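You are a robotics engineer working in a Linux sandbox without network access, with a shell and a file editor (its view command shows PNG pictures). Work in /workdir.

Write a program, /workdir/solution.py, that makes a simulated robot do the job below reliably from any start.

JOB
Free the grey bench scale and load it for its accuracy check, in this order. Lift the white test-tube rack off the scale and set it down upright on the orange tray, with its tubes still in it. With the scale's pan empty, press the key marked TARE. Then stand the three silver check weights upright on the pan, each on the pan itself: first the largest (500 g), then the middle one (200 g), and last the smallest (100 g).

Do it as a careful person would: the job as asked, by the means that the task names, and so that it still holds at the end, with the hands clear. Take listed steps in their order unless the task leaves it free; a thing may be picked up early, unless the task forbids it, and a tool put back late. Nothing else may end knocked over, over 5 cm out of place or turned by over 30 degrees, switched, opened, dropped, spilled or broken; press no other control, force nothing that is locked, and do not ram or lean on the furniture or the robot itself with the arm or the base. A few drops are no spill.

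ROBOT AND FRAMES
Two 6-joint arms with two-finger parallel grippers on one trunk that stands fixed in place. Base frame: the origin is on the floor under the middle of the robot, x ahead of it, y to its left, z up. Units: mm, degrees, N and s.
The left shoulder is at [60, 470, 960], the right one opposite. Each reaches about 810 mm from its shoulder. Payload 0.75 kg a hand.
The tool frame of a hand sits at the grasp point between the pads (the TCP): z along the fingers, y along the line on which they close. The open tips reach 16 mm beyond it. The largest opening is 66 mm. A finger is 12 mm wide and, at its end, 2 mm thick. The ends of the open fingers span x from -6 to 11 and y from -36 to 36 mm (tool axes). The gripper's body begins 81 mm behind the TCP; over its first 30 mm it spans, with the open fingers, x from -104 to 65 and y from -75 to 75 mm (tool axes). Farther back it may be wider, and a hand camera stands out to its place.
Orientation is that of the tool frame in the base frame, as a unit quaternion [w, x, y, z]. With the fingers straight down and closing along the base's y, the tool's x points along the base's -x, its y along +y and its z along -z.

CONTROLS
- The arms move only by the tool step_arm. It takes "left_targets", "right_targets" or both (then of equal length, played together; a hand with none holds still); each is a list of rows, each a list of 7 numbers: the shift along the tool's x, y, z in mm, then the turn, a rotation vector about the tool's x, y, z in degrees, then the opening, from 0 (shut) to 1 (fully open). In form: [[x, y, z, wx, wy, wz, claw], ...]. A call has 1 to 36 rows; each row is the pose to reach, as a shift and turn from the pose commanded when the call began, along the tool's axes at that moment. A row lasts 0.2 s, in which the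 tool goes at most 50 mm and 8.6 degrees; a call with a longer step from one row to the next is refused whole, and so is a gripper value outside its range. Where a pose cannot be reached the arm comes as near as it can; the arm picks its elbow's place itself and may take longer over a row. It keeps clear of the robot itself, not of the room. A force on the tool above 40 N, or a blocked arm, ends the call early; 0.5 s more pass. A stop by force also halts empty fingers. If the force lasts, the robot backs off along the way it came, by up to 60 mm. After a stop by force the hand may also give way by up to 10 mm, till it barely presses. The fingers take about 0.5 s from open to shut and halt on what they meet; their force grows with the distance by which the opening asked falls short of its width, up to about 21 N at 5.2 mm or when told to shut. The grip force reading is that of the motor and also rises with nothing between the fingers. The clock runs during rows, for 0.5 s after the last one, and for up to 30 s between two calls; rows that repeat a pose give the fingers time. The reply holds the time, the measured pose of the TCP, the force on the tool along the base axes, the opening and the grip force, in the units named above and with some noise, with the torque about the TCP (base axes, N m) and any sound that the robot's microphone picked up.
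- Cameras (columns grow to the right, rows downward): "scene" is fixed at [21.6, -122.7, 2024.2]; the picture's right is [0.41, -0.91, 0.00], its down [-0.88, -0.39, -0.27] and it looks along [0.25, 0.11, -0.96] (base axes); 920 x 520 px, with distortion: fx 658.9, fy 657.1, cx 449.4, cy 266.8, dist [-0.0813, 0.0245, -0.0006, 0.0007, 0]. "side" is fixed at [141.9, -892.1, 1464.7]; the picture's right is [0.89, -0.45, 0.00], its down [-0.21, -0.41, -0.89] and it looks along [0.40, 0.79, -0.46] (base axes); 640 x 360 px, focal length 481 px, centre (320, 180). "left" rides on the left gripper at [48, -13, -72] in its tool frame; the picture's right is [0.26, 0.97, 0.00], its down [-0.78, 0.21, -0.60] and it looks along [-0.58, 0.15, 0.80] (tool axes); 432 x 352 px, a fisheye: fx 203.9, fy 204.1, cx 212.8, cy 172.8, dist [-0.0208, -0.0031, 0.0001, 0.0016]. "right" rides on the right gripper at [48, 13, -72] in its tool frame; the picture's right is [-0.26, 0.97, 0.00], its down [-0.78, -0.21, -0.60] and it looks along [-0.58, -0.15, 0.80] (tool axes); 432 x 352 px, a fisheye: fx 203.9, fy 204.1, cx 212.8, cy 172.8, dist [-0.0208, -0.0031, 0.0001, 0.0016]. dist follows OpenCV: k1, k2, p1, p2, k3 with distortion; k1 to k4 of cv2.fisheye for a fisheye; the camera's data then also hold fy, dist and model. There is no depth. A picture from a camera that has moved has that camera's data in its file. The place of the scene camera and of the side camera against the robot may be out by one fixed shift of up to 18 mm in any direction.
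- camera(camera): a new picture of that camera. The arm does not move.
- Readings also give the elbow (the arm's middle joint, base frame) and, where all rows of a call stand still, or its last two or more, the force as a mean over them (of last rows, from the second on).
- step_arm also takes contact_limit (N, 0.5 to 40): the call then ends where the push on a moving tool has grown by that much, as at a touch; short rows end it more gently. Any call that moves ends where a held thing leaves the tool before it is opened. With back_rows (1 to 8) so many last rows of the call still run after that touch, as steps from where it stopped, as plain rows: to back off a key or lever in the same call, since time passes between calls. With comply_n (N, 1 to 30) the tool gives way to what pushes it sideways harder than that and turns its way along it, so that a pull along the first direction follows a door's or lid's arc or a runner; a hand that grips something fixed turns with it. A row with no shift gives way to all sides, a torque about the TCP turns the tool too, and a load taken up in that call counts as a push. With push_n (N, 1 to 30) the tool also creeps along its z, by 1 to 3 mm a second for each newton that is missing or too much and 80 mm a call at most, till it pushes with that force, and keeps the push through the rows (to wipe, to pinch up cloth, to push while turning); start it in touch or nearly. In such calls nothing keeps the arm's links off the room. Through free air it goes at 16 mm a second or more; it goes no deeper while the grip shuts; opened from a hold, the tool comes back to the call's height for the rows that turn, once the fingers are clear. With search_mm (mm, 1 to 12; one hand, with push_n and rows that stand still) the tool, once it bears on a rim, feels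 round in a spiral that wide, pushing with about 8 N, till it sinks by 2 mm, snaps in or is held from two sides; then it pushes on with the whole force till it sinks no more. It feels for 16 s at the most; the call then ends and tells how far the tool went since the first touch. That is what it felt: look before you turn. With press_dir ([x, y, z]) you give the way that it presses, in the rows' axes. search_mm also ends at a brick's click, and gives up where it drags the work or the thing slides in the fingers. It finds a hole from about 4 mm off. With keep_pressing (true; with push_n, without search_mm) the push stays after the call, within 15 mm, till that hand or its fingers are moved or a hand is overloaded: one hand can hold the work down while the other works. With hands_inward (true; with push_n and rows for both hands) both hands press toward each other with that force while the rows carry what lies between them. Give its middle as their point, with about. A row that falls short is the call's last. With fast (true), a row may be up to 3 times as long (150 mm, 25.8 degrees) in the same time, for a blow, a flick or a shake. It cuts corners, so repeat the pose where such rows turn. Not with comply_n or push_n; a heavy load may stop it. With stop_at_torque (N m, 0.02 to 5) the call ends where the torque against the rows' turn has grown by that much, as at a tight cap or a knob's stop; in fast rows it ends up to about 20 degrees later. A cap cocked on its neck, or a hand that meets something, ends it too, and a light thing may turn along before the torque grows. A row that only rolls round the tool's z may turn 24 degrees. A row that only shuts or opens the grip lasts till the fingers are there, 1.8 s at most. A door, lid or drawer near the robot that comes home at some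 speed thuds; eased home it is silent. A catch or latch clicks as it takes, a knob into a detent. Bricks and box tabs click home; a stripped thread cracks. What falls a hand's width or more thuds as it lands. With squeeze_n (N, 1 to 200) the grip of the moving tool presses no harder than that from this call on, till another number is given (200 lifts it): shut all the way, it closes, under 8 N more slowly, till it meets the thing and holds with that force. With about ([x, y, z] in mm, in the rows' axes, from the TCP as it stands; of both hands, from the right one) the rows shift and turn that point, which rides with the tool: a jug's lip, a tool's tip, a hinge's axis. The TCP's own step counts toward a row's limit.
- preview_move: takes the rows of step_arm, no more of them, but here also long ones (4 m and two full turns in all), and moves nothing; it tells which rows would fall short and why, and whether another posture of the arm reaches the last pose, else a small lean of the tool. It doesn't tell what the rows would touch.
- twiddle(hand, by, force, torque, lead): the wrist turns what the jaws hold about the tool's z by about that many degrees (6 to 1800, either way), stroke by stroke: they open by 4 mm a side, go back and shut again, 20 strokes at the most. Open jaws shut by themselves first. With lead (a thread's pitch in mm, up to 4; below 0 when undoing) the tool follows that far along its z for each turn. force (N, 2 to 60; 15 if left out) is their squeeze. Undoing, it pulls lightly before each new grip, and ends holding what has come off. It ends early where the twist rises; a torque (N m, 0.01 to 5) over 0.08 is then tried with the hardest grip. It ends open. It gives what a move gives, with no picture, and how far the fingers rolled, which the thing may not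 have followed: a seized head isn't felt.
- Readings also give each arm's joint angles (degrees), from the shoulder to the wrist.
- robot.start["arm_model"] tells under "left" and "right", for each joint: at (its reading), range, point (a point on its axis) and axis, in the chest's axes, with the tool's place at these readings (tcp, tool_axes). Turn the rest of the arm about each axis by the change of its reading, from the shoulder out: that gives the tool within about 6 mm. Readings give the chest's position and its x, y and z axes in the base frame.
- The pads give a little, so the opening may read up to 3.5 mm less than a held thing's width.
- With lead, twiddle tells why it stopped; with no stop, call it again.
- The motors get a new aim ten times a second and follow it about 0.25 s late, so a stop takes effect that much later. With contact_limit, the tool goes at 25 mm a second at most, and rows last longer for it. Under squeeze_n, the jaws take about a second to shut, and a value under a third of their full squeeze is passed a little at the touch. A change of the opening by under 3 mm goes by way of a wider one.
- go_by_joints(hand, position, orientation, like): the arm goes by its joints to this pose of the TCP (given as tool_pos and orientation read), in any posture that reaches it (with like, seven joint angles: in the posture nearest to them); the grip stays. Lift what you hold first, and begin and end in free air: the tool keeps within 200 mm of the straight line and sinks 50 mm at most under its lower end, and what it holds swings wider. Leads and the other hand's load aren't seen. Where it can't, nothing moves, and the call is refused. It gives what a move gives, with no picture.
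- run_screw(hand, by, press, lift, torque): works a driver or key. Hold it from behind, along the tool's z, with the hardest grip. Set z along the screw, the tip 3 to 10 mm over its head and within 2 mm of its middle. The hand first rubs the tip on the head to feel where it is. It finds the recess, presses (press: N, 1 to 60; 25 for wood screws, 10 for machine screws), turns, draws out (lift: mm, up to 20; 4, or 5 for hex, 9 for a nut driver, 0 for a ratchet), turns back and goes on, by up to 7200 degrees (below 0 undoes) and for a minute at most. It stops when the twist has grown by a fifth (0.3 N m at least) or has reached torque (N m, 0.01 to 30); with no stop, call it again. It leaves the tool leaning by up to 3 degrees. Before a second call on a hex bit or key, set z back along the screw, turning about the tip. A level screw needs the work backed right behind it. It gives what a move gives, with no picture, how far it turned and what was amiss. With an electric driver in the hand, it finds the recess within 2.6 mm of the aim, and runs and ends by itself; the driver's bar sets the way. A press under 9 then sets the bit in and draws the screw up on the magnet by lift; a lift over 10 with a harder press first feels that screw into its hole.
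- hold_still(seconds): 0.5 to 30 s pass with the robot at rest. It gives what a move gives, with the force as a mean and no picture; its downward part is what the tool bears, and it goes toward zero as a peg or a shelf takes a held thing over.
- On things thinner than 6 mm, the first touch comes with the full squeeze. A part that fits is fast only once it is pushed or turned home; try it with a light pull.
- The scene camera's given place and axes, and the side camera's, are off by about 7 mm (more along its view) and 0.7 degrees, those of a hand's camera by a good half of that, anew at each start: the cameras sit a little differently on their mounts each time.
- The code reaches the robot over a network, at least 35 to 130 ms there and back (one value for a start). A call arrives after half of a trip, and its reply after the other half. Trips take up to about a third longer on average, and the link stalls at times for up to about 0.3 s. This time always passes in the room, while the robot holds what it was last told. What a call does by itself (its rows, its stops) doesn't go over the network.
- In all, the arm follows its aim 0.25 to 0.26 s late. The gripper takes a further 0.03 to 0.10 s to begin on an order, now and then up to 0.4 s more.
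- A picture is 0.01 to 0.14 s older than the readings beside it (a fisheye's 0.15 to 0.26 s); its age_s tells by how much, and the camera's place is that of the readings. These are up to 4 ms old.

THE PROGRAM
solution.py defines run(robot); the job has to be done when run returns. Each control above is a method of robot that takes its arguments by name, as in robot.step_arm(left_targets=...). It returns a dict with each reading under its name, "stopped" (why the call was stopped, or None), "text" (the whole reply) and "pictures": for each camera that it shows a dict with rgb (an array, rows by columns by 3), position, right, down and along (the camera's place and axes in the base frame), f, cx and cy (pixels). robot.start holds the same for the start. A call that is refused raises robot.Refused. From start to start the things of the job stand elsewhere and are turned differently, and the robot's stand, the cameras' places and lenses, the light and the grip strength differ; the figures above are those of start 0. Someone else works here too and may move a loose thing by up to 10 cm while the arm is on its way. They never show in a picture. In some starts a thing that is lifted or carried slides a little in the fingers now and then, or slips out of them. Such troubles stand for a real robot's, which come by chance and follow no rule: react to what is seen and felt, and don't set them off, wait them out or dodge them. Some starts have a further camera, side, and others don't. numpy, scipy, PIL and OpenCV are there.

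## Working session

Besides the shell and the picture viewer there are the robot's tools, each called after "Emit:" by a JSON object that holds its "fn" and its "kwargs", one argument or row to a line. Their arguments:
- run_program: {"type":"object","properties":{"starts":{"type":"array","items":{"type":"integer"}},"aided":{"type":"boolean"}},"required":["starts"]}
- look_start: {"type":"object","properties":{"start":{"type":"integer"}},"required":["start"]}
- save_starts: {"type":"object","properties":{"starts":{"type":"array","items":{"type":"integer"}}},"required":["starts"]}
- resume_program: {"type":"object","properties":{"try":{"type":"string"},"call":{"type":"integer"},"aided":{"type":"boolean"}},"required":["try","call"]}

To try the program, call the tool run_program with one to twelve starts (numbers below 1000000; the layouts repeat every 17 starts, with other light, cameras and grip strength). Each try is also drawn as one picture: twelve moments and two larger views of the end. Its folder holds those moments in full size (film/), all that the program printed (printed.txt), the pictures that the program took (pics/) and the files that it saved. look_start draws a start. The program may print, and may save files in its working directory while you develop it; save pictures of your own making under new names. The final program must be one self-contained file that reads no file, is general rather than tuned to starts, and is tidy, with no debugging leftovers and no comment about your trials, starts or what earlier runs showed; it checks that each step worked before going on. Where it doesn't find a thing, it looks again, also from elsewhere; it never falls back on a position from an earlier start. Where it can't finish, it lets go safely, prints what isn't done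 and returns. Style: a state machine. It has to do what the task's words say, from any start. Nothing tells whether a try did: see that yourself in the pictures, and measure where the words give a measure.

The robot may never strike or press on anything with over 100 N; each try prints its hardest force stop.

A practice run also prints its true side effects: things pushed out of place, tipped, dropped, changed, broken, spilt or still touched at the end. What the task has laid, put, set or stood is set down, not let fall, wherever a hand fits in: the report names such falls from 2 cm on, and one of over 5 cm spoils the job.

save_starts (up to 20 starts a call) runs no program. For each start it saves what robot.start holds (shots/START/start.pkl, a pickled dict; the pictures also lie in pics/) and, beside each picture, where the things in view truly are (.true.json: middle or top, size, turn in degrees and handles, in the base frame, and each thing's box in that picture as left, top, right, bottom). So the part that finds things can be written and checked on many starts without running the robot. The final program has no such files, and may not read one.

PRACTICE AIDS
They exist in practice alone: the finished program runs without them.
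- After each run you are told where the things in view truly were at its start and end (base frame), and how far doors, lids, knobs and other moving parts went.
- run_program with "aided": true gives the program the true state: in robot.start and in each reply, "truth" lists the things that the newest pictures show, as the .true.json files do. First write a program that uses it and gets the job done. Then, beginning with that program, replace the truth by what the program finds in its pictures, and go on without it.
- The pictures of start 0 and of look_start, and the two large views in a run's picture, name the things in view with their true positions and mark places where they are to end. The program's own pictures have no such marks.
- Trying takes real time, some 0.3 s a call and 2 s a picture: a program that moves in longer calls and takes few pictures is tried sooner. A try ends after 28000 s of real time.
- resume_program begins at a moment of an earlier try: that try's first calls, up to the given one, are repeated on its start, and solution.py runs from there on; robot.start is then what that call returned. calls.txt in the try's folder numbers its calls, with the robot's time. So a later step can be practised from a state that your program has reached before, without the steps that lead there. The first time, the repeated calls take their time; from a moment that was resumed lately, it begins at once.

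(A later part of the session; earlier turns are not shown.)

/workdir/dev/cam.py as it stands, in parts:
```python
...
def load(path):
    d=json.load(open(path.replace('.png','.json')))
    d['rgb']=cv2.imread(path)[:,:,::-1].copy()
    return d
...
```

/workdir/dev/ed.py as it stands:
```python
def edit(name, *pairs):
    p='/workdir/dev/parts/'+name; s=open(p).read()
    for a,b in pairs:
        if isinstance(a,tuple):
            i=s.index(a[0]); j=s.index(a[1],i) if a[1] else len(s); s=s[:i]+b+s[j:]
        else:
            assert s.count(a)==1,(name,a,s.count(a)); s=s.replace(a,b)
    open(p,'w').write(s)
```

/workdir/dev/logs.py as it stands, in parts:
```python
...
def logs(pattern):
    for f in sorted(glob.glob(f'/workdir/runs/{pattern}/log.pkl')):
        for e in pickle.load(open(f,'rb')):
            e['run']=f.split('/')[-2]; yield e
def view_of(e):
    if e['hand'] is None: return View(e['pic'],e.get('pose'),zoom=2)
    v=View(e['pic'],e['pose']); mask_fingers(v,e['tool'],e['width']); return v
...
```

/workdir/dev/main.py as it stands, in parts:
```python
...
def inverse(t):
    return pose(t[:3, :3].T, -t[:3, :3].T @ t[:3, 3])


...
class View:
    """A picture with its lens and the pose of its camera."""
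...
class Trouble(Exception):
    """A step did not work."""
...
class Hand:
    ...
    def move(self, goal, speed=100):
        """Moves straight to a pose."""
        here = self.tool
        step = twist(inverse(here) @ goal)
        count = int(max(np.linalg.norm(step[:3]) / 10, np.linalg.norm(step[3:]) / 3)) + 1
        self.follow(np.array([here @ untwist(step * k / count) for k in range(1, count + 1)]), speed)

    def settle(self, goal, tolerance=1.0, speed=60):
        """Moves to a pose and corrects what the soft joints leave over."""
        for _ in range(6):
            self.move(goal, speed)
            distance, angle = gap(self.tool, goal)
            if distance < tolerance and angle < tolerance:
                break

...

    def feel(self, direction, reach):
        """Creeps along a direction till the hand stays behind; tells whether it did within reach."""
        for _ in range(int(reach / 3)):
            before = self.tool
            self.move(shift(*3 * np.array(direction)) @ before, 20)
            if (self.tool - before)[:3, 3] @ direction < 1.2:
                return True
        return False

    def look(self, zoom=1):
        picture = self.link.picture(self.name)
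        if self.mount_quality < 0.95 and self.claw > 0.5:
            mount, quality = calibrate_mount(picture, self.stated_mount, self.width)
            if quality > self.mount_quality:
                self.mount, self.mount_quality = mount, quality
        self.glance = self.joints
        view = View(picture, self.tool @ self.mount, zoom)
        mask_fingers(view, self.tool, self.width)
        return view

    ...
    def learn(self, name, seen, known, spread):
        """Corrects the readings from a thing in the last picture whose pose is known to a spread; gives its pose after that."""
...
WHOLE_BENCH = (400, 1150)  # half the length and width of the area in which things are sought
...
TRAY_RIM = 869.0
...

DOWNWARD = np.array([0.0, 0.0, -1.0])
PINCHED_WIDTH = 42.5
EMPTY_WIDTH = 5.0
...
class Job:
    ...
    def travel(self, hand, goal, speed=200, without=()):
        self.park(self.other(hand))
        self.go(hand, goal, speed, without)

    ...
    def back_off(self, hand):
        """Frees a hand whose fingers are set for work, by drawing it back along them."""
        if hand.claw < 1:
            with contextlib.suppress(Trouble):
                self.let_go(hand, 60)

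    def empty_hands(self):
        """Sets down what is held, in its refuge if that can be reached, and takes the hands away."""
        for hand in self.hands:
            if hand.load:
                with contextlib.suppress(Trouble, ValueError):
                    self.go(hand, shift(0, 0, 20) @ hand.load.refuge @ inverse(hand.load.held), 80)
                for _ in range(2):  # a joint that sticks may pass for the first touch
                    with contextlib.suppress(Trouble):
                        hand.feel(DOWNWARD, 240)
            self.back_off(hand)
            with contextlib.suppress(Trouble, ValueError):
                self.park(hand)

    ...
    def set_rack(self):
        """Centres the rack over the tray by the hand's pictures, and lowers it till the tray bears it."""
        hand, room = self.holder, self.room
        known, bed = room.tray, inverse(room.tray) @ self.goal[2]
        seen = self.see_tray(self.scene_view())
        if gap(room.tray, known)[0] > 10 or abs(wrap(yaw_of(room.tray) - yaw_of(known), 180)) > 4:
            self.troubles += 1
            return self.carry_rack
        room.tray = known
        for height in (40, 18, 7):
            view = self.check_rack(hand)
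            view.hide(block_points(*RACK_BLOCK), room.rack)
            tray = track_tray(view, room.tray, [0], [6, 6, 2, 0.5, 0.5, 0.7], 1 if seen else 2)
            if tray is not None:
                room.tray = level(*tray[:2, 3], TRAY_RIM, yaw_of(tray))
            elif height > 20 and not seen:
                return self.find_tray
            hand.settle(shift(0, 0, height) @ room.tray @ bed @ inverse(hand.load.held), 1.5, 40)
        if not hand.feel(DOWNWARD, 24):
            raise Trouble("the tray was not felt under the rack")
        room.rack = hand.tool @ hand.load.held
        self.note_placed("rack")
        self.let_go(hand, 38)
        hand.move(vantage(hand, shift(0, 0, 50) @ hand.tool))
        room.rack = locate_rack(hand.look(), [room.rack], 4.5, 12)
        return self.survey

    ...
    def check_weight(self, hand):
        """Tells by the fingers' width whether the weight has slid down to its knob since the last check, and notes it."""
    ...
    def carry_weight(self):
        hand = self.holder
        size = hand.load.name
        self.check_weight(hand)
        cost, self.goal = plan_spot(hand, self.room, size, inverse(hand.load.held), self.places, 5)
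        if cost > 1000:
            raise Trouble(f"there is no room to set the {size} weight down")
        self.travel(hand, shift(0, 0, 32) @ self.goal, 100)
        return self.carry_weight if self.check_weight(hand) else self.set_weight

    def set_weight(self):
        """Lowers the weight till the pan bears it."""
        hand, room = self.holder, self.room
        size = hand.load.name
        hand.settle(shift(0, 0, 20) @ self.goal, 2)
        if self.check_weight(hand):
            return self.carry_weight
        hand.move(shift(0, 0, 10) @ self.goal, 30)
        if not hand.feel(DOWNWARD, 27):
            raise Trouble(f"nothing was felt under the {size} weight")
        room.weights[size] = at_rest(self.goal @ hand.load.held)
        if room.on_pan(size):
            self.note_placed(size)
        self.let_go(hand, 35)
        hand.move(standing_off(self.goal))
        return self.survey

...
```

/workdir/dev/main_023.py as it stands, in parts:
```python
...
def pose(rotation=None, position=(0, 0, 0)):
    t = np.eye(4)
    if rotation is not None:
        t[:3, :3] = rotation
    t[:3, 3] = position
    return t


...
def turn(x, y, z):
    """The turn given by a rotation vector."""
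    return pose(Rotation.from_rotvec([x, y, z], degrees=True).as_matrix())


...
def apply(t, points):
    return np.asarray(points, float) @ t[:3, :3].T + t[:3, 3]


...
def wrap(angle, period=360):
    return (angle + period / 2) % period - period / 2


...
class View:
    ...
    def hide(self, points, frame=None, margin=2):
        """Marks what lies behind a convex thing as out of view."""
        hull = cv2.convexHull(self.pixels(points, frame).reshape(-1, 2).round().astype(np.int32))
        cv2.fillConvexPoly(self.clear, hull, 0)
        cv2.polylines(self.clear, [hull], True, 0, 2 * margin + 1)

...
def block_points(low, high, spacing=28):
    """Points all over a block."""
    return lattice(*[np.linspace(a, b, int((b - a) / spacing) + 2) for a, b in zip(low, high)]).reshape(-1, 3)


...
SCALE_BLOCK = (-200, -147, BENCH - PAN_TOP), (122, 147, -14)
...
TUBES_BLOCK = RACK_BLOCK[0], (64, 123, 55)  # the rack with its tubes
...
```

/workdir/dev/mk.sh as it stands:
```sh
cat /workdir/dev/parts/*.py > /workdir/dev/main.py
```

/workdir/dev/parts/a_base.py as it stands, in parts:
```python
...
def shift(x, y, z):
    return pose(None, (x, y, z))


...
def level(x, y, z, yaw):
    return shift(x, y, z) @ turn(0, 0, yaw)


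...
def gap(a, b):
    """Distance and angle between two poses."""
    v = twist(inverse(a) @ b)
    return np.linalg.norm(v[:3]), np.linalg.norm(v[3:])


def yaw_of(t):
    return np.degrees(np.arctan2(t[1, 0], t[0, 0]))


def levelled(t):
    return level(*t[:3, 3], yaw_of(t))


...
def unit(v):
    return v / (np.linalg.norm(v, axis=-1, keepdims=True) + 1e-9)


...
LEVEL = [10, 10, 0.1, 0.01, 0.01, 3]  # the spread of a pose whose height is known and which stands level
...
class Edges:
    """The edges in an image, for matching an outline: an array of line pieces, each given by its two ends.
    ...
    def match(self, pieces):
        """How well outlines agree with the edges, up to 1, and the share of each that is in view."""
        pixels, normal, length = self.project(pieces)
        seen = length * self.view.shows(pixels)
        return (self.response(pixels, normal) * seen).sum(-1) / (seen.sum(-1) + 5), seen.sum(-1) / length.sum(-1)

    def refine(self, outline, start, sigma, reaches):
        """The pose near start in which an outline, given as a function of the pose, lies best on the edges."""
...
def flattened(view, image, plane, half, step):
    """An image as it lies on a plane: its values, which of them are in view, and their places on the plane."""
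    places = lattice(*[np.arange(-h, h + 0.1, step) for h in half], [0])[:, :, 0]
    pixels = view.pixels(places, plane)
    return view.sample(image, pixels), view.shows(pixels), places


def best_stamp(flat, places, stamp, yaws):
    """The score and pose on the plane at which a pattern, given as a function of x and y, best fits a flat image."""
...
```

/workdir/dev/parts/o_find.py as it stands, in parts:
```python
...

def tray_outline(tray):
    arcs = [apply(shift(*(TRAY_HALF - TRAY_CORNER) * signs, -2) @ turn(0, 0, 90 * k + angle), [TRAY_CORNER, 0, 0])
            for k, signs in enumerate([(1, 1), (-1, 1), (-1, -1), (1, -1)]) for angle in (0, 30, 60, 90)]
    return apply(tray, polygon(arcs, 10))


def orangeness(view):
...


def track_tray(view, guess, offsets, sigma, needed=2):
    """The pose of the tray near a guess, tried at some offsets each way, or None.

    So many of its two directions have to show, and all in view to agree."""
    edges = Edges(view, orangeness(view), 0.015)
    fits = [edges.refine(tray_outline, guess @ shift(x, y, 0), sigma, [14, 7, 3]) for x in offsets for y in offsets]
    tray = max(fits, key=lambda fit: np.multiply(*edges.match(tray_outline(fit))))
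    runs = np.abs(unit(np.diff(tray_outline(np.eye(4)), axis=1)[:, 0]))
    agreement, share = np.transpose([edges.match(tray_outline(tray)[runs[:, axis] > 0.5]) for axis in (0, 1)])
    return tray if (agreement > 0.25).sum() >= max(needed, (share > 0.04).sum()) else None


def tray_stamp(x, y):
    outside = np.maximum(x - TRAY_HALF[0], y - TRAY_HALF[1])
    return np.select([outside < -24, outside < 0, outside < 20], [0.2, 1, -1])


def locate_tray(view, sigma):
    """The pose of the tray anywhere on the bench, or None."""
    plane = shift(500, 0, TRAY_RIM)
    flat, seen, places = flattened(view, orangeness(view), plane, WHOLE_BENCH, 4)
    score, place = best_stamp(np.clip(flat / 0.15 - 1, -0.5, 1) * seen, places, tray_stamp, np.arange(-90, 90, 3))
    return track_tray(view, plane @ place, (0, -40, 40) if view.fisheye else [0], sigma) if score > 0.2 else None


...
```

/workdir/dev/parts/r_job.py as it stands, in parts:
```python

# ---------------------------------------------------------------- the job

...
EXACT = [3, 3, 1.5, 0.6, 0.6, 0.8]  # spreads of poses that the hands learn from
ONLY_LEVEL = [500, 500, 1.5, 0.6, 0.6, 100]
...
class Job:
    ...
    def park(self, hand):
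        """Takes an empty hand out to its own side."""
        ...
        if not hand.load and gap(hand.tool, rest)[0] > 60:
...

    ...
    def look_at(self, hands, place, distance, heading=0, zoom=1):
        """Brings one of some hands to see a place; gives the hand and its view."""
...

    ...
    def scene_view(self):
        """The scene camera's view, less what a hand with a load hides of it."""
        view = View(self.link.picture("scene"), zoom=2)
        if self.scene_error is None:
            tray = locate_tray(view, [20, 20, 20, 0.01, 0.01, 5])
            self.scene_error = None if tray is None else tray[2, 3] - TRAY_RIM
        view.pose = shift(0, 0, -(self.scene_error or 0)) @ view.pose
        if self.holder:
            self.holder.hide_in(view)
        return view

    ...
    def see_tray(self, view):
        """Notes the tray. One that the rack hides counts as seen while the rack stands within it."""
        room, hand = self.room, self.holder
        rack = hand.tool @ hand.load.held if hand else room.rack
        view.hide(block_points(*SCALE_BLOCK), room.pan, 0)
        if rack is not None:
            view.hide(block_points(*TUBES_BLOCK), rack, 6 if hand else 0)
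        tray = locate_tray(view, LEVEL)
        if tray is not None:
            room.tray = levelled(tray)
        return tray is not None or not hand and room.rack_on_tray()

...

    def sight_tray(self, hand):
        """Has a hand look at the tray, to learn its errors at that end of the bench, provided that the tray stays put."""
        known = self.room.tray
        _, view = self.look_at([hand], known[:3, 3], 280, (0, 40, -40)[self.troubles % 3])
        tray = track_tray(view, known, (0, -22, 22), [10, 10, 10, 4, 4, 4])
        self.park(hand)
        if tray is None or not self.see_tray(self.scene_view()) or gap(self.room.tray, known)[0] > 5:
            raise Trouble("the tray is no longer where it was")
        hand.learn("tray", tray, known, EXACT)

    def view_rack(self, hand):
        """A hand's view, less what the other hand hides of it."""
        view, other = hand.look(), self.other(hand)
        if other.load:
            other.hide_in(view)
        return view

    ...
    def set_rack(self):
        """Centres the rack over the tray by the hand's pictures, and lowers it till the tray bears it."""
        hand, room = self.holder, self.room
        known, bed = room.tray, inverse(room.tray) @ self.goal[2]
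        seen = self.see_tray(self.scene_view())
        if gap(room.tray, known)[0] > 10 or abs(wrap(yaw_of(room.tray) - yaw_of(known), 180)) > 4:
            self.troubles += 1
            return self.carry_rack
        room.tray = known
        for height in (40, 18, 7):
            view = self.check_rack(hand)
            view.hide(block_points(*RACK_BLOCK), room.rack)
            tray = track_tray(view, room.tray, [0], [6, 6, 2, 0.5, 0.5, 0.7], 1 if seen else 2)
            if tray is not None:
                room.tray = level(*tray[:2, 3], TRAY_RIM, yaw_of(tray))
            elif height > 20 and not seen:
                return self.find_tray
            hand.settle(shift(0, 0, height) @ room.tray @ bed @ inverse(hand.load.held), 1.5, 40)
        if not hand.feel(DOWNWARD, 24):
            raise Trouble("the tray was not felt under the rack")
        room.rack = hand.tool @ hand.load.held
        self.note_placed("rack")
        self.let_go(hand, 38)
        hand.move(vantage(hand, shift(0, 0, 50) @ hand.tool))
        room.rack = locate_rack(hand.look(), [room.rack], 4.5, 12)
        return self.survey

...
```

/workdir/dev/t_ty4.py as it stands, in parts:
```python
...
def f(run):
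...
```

View /workdir/dev/a.png

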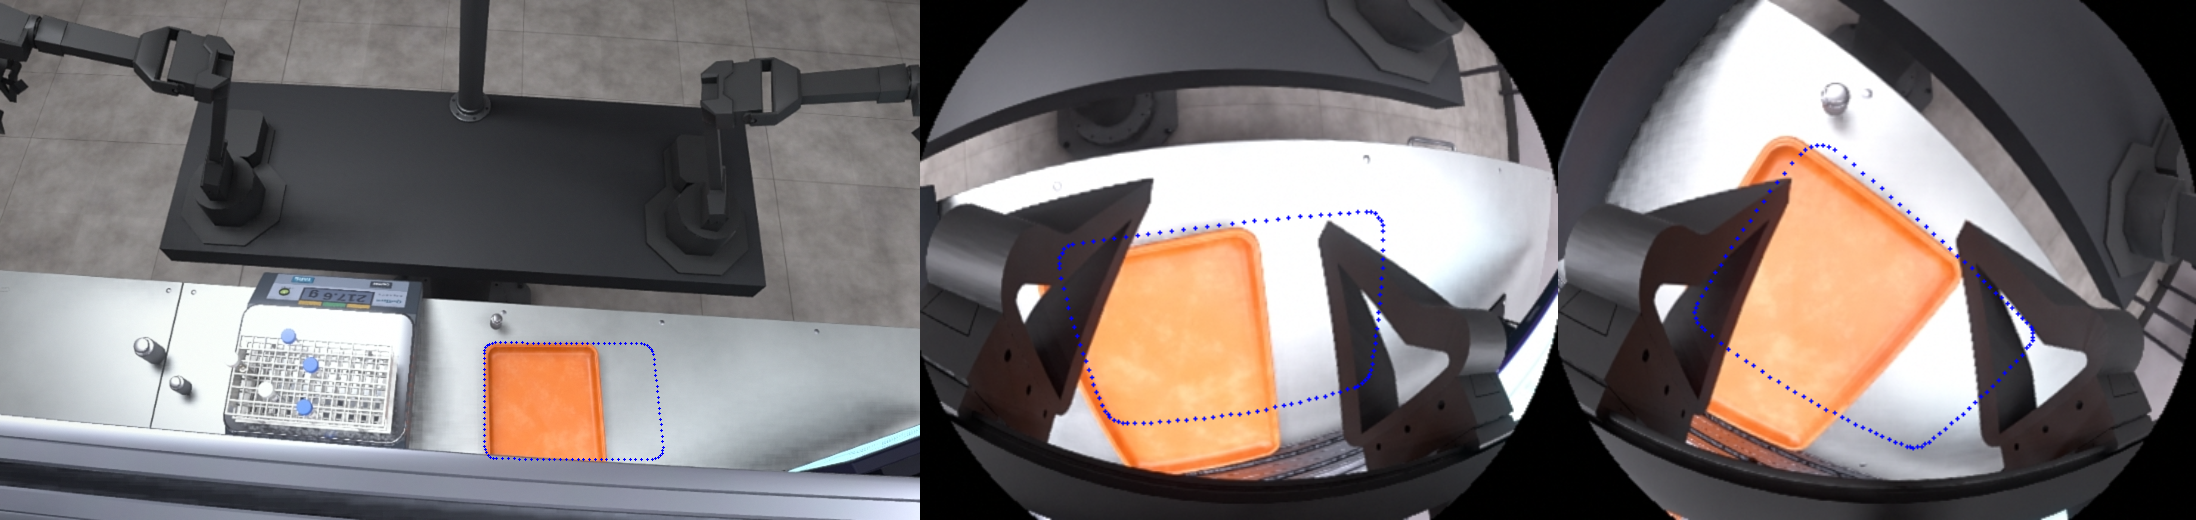

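```bash
cd /workdir/dev
cat > x.py <<'E'
from ed import edit
edit('o_find.py',
 (('def track_tray','def tray_stamp'),'''def track_tray(view, guess, offsets, sigma, needed=2):
    """How much of the tray's outline is found near a guess, tried at some offsets each way, and its pose or None.

    So many of its two directions have to show, and all in view to agree."""
    edges = Edges(view, orangeness(view), 0.015)
    fits = [edges.refine(tray_outline, guess @ shift(x, y, 0), sigma, [14, 7, 3]) for x in offsets for y in offsets]
    score, tray = max(((np.multiply(*edges.match(tray_outline(fit))), fit) for fit in fits), key=lambda f: f[0])
    runs = np.abs(unit(np.diff(tray_outline(np.eye(4)), axis=1)[:, 0]))
    agreement, share = np.transpose([edges.match(tray_outline(tray)[runs[:, axis] > 0.5]) for axis in (0, 1)])
    return (score, tray) if (agreement > 0.25).sum() >= max(needed, (share > 0.04).sum()) else (0, None)


'''),
 (('def locate_tray','# ------'),'''def locate_tray(view, sigma, known):
    """The pose of the tray on the bench, or None. Near a known pose it is found unless another fits clearly better."""
    plane = shift(500, 0, TRAY_RIM)
    flat, seen, places = flattened(view, orangeness(view), plane, WHOLE_BENCH, 4)
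    fit, place = best_stamp(np.clip(flat / 0.15 - 1, -0.5, 1) * seen, places, tray_stamp, np.arange(-90, 90, 3))
    score, tray = track_tray(view, plane @ place, (0, -40, 40) if view.fisheye else [0], sigma) if fit > 0.2 else (0, None)
    if known is None:
        return tray
    near_score, near = track_tray(view, known, (0, -22, 22), sigma)
    return near if near_score > 0.85 * score else tray


'''))
edit('r_job.py',
 ('''locate_tray(view, [20, 20, 20, 0.01, 0.01, 5])''','''locate_tray(view, [20, 20, 20, 0.01, 0.01, 5], self.room.tray)'''),
 ('''        tray = locate_tray(view, LEVEL)
        if tray is not None:
            room.tray = levelled(tray)''','''        tray = locate_tray(view, LEVEL, room.tray)
        if tray is not None:
            room.tray = on_bench(tray)'''),
 (('''    def sight_tray''','''    def view_rack'''),'''    def sight_tray(self, hand):
        """Has a hand look at the tray, which the scene camera may see only in part, and learn its errors from it."""
        room, known = self.room, self.room.tray
        _, view = self.look_at([hand], known[:3, 3], 280, (0, 40, -40)[self.troubles % 3])
        tray = locate_tray(view, [10, 10, 10, 4, 4, 4], known)
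        self.park(hand)
        if tray is None:
            raise Trouble(f"the {hand.name} hand does not see the tray")
        room.tray = on_bench(tray)
        if not self.see_tray(self.scene_view()) or np.greater(gap(room.tray, known), (5, 2)).any():
            raise Trouble("the tray is not where it seemed")
        hand.learn("tray", tray, known, EXACT)

'''),
 ('''0.5, 0.5, 0.7], 1 if seen else 2)
            if tray is not None:
                room.tray = level(*tray[:2, 3], TRAY_RIM, yaw_of(tray))''','''0.5, 0.5, 0.7], 1 if seen else 2)[1]
            if tray is not None:
                room.tray = on_bench(tray)'''))
edit('o_find.py',('''def tray_outline(tray):''','''def on_bench(tray):
    return level(*tray[:2, 3], TRAY_RIM, yaw_of(tray))


def tray_outline(tray):'''))
E
python x.py; sh mk.sh; cat t_ty4.py; sed -n 1,118p parts/a_base.py
```

```text
from logs import *
import main_021 as old, time
from multiprocessing import Pool
def f(run):
    out=[]; L=list(logs(run))
    for e,nx in zip(L,L[1:]):
        R=e['room']
        if R['tray'] is None or R['pan'] is None: continue
        known=R['tray']
        if e['hand'] and e['tag']=='take_rack' and not e['load']:
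            v=view_of(e)
            if unit(known[:3,3]-v.pose[:3,3])@unit(apply(e['tool'],[0,0,-40])-v.pose[:3,3])<.99: continue
            a=old.locate_tray(v,known,TRAY_HALF+70,[10,10,10,4,4,4]); b=track_tray(v,known,(0,-22,22),[10,10,10,4,4,4])
            g=lambda t:None if t is None else np.round(twist(inverse(known)@t))
            ed=Edges(v, orangeness(v), 0.015); m=lambda t:None if t is None else np.round(np.array(ed.match(tray_outline(t)))*100)
            out.append((e['run'],e['n'],'same' if a is not None and b is not None and gap(a,b)[0]<3 and gap(a,b)[1]<.8 else (g(a),m(a)),g(b),m(b)))
    return out
runs=[p.split('/')[-1] for p in sorted(glob.glob('/workdir/runs/02[012]_*'))]
with Pool(2) as p:
    R=sum(p.map(f,runs),[])
for r in R: print(*r)
"""Free the bench scale, tare it and load it with its three check weights."""
import contextlib
import itertools
from dataclasses import dataclass

import cv2
import numpy as np
from scipy import ndimage
from scipy.optimize import least_squares
from scipy.spatial.transform import Rotation

# ---------------------------------------------------------------- geometry
# Poses are 4 x 4 matrices; lengths are in mm and angles in degrees.


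def pose(rotation=None, position=(0, 0, 0)):
    t = np.eye(4)
    if rotation is not None:
        t[:3, :3] = rotation
    t[:3, 3] = position
    return t


def shift(x, y, z):
    return pose(None, (x, y, z))


def turn(x, y, z):
    """The turn given by a rotation vector."""
    return pose(Rotation.from_rotvec([x, y, z], degrees=True).as_matrix())


def level(x, y, z, yaw):
    return shift(x, y, z) @ turn(0, 0, yaw)


def inverse(t):
    return pose(t[:3, :3].T, -t[:3, :3].T @ t[:3, 3])


def apply(t, points):
    return np.asarray(points, float) @ t[:3, :3].T + t[:3, 3]


def carried(frames, points):
    """The points as each of an array of poses carries them."""
    flat = points.reshape(-1, 3) @ np.swapaxes(frames[..., :3, :3], -1, -2) + frames[..., None, :3, 3]
    return flat.reshape(frames.shape[:-2] + points.shape)


def moved(frames, shifts):
    """Copies of poses, shifted along the base axes."""
    return frames + np.einsum("...i,ij,k->...jk", shifts, np.eye(3, 4), [0, 0, 0, 1])


def twist(t):
    """A pose as shift and rotation vector."""
    return np.r_[t[:3, 3], Rotation.from_matrix(t[:3, :3]).as_rotvec(degrees=True)]


def untwist(v):
    return shift(*v[:3]) @ turn(*v[3:])


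def gap(a, b):
    """Distance and angle between two poses."""
    v = twist(inverse(a) @ b)
    return np.linalg.norm(v[:3]), np.linalg.norm(v[3:])


def yaw_of(t):
    return np.degrees(np.arctan2(t[1, 0], t[0, 0]))


def levelled(t):
    return level(*t[:3, 3], yaw_of(t))


def tilt_of(t):
    return np.degrees(np.arccos(np.clip(t[2, 2], -1, 1)))


def wrap(angle, period=360):
    return (angle + period / 2) % period - period / 2


def unit(v):
    return v / (np.linalg.norm(v, axis=-1, keepdims=True) + 1e-9)


def lattice(*axes):
    """All combinations of the given coordinates, as an array of points."""
    return np.stack(np.meshgrid(*axes, indexing="ij"), -1).astype(float)


# ---------------------------------------------------------------- pictures


class View:
    """A picture with its lens and the pose of its camera."""

    def __init__(self, picture, camera_pose=None, zoom=1):
        self.fisheye = picture.get("model") == "fisheye"
        self.rgb = cv2.resize(picture["rgb"], None, fx=zoom, fy=zoom, interpolation=cv2.INTER_CUBIC).astype(np.float32)
        self.grey = self.rgb.mean(2)
        self.focal = zoom * np.array([picture["f"], picture.get("fy", picture["f"])])
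        self.centre = zoom * np.array([picture["cx"], picture["cy"]]) + (zoom - 1) / 2
        self.dist = np.array(picture.get("dist", [0.0] * 5), float)
        axes = np.array([picture["right"], picture["down"], picture["along"]]).T
        stated = pose(Rotation.from_matrix(axes).as_matrix(), picture["position"])
        self.pose = stated if camera_pose is None else camera_pose
        self.clear = np.ones(self.grey.shape, np.float32)
        if self.fisheye:
            rows, cols = np.indices(self.grey.shape)
            self.clear[np.hypot(cols - self.centre[0], rows - self.centre[1]) > self.focal[0]] = 0

    def lens(self, points):
        """Pixels of points given in the camera's own frame."""
```

```bash
cd /workdir/dev; cat > x.py <<'E'
from ed import edit
edit('o_find.py',
 ('''    near_score, near = track_tray(view, known, (0, -22, 22), sigma)
    return near if near_score > 0.85 * score else tray
''','''    near_score, near = track_tray(view, known, (0, -22, 22), sigma)
    if near_score >= 0.85 * score:
        return near
    return tray if tray[:3, 0] @ known[:3, 0] > 0 else tray @ turn(0, 0, 180)
'''))
edit('r_job.py',
 ('''        if not self.see_tray(self.scene_view()) or np.greater(gap(room.tray, known), (5, 2)).any():
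            raise Trouble("the tray is not where it seemed")
        hand.learn("tray", tray, known, EXACT)
''','''        seen = self.see_tray(self.scene_view())
        if seen and np.greater(gap(room.tray, known), (5, 2)).any():
            raise Trouble("the tray is not where it seemed")
        hand.learn("tray", tray, room.tray, EXACT if seen else ONLY_LEVEL)
'''),
 ('''        if gap(room.tray, known)[0] > 10 or abs(wrap(yaw_of(room.tray) - yaw_of(known), 180)) > 4:''','''        if np.greater(gap(room.tray, known), (10, 4)).any():'''))
E
python x.py; sh mk.sh; cat > t_ty5.py <<'E'
from logs import *
import main_023 as old, time
from multiprocessing import Pool
def err(t,e):
    if t is None: return None
    T=e['truth']['orange tray']; off=e['room']['pan'][:2,3]-e['truth']['scale pan']['top'][:2]
    return round(float(np.linalg.norm(t[:2,3]-off-T['centre'][:2]))),round(float(wrap(yaw_of(t)-T['yaw'],180)),1)
def f(run):
    out=[]; L=list(logs(run)); k=0
    for e in L:
        R=e['room']
        if R['tray'] is None or R['pan'] is None or 'orange tray' not in e['truth']: continue
        known=R['tray']; v=view_of(e)
        if e['hand'] and e['tag']=='take_rack' and not e['load']:
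            if unit(known[:3,3]-v.pose[:3,3])@unit(apply(e['tool'],[0,0,-40])-v.pose[:3,3])<.99: continue
            a=old.track_tray(v,known,(0,-22,22),[10,10,10,4,4,4]); t0=time.time(); b=locate_tray(v,[10,10,10,4,4,4],known); dt=time.time()-t0
            kind='hand'
            if b is not None:
                sc=next(x for x in L if x['hand'] is None and x['room']['rack'] is not None); v=view_of(sc); v.hide(block_points(*SCALE_BLOCK),R['pan'],0); v.hide(block_points(*TUBES_BLOCK),R['rack'],0)
                c=locate_tray(v,LEVEL,on_bench(b))
                if c is None or gap(c,known)[0]>2: out.append((run,e['n'],'recheck',err(known,e),err(c,e)))
        elif e['hand'] is None and e['tag']=='survey' and R['rack'] is not None:
            k+=1
            if k>2: continue
            v.hide(block_points(*SCALE_BLOCK),R['pan'],0); v.hide(block_points(*TUBES_BLOCK),R['rack'],0)
            a=old.locate_tray(v,LEVEL); t0=time.time(); b=locate_tray(v,LEVEL,known); dt=time.time()-t0; kind='scene'
        else: continue
        same=a is None and b is None or a is not None and b is not None and gap(a,b)[0]<2
        out.append((run,e['n'],kind,'same' if same and (b is None or err(b,e)[0]<25) else (err(a,e),err(b,e)),b is None,round(dt,1)))
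    return out
runs=[p.split('/')[-1] for p in sorted(glob.glob('/workdir/runs/02[0123]_*'))]
with Pool(2) as p: R=sum(p.map(f,runs,1),[])
print(len(R),'none',[r[:3] for r in R if r[4] is True],'time',np.mean([r[5] for r in R if len(r)>5]))
for r in R:
    if r[3]!='same': print(*r)
E
time python t_ty5.py
```

```text
multiprocessing.pool.RemoteTraceback: 
"""
Traceback (most recent call last):
  File "/workdir/dev/t_ty5.py", line 29, in f
    out.append((run,e['n'],kind,'same' if same and (b is None or err(b,e)[0]<25) else (err(a,e),err(b,e)),b is None,round(dt,1)))
                                                                 ~~~^^^^^
  File "/workdir/dev/t_ty5.py", line 6, in err
    T=e['truth']['orange tray']; off=e['room']['pan'][:2,3]-e['truth']['scale pan']['top'][:2]
                                                            ~~~~~~~~~~^^^^^^^^^^^^^
KeyError: 'scale pan'
"""

The above exception was the direct cause of the following exception:

Traceback (most recent call last):
  File "/workdir/dev/t_ty5.py", line 32, in <module>
    with Pool(2) as p: R=sum(p.map(f,runs,1),[])
                             ~~~~~^^^^^^^^^^
KeyError: 'scale pan'

real	8m47.811s
user	14m28.930s
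sys	0m31.086s
```

```bash
cd /workdir/dev; cat > x.py <<'E'
from ed import edit
edit('e_hand.py',
 (('    def feel(','    def look('),'''    def lower(self, goal, beyond):
        """Creeps down to a pose, or so far beyond it, till the load is borne; tells whether it is.

        The hand then stays behind and its force rises. A sticking joint does only the first."""
        stalls = 0
        for _ in range(120):
            height = (self.tool - goal)[2, 3]
            if height < -beyond:
                break
            self.move(shift(0, 0, height - 3) @ goal, 20)
            stalls = stalls + 1 if (self.tool - goal)[2, 3] > height - 1.2 else 0
            if stalls and self.link.readings[self.name + "_force"][2] > 15 - 4 * stalls + max(height, 0) / 4:
                return True
        return False

'''))
edit('r_job.py',
 ('''DOWNWARD = np.array([0.0, 0.0, -1.0])\n''',''),
 ('''                for _ in range(2):  # a joint that sticks may pass for the first touch
                    with contextlib.suppress(Trouble):
                        hand.feel(DOWNWARD, 240)
''','''                with contextlib.suppress(Trouble):
                    hand.lower(hand.tool, 240)
'''),
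 ('''        if not hand.feel(DOWNWARD, 24):''','''        if not hand.lower(room.tray @ bed @ inverse(hand.load.held), 17):'''),
 ('''        self.travel(hand, shift(0, 0, 32) @ self.goal, 100)''','''        self.travel(hand, shift(0, 0, 36) @ self.goal, 100)'''),
 ('''        """Lowers the weight till the pan bears it."""''','''        """Lowers the weight till it is borne, which is early if it has slid in the fingers."""'''),
 ('''        hand.settle(shift(0, 0, 20) @ self.goal, 2)
        if self.check_weight(hand):
            return self.carry_weight
        hand.move(shift(0, 0, 10) @ self.goal, 30)
        if not hand.feel(DOWNWARD, 27):''','''        hand.settle(shift(0, 0, 32) @ self.goal, 4)
        borne = hand.lower(self.goal, 17)
        if self.check_weight(hand):
            return self.carry_weight
        if not borne:'''))
E
python x.py; sh mk.sh; grep -n "feel\|DOWNWARD" main.py
python - <<'E'
s=open('/workdir/dev/t_ty5.py').read()
s=s.replace("out=[]; L=list(logs(run)); k=0","out=[]; L=list(logs(run)); k=0\n    if 'scale pan' not in L[-1]['truth']: return []\n    for e in L: e['truth'].setdefault('scale pan',next(x['truth']['scale pan'] for x in L if 'scale pan' in x['truth']))")
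s=s.replace("if k>2: continue","if k>1: continue").replace("02[0123]_*","02[123]_*")
open('/workdir/dev/t_ty5.py','w').write(s)
E
time python t_ty5.py
```

```text
78 none [] time 3.7302631578947363
021_start51 6 hand ((27, 0.9), (27, 0.9)) False 4.0
021_start52 6 hand ((25, 2.9), (25, 2.9)) False 4.5
021_start55 7 hand ((26, -0.9), (26, -0.9)) False 4.1
022_start55 7 hand ((26, -0.8), (26, -0.8)) False 3.7
022_start59 7 hand ((25, 0.5), (25, 0.5)) False 2.8
022_start61 6 hand ((29, -0.8), (29, -0.8)) False 4.3
022_start62 7 hand ((37, -1.0), (37, -1.0)) False 3.6
022_start63 7 hand ((31, -3.6), (31, -3.6)) False 3.4
022_start64 12 hand ((26, -1.3), (26, -1.3)) False 3.0
022_start66 6 hand ((33, -5.0), (33, -5.0)) False 3.6
023_start64 6 hand ((28, -1.5), (28, -1.5)) False 4.4
023_start66 6 hand ((32, -5.0), (32, -5.0)) False 5.3
023_start70 6 recheck (71, 89.1) (1, -0.2)
023_start70 6 hand (None, (20, 2.9)) False 5.1
023_start70 8 scene ((71, 89.1), (71, 89.1)) False 3.4
023_start70 11 recheck (71, 89.1) (1, -0.2)
023_start70 11 hand ((56, -87.5), (25, 2.3)) False 4.7
023_start98 6 hand ((33, -1.4), (33, -1.4)) False 3.8
real	5m32.526s
user	9m11.645s
sys	0m19.905s
```

```bash
cd /workdir/dev; cat > x.py <<'E'
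from logs import *
for run in ('023_start70','022_start53','021_start53','020_start36','023_start71'):
    try: L=list(logs(run)); e=L[0]
    except Exception: continue
    T=L[-1]['truth']['orange tray']; v=View(e['pic'],zoom=2)
    a=locate_tray(v,[20,20,20,.01,.01,5],None); R=next(x for x in L if x['room']['weights'])
    off=R['room']['pan'][:2,3]-R['truth']['scale pan']['top'][:2]
    b=track_tray(v,level(*(np.array(T['centre'][:2])+off),TRAY_RIM,T['yaw']),(0,-22,22),[20,20,20,.01,.01,5])[1]
    print(run,'err',round(a[2,3]-TRAY_RIM,1),round(b[2,3]-TRAY_RIM,1),'pan off',off,[(R['room']['weights'][k][:2,3]-R['truth'][k+' check weight']['centre'][:2]) for k in R['room']['weights']],v.pose[:3,3])
E
python x.py
```

```text
023_start70 err -6.6 3.2 pan off [-16.7  11.2] [array([-18.5,   9.5]), array([-18.6,   9.2]), array([-17.4,  12.4])] [ 660.4   26.7 2015.2]
022_start53 err -5.9 -5.7 pan off [-6.8 12.6] [array([-4.5, 11.2]), array([-5.2, 12. ]), array([-10.6,   9.6])] [ 556.8  -30.8 2049.6]
021_start53 err -5.9 -5.7 pan off [-6.8 12.6] [array([-4.9, 10.9]), array([-5. , 12.1]), array([-10.3,  10.1])] [ 556.8  -30.8 2049.6]
020_start36 err -10.7 -10.7 pan off [7.1 2.4] [array([5.8, 2. ]), array([6.4, 2.4]), array([7.7, 2.7])] [ 538.8   50.  2048.7]
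023_start71 err 4.7 4.7 pan off [ 8.9 11.8] [array([ 9.2, 10.1]), array([ 9.5, 11.4]), array([ 8.6, 12.2])] [ 204.5   58.1 2134.9]
```

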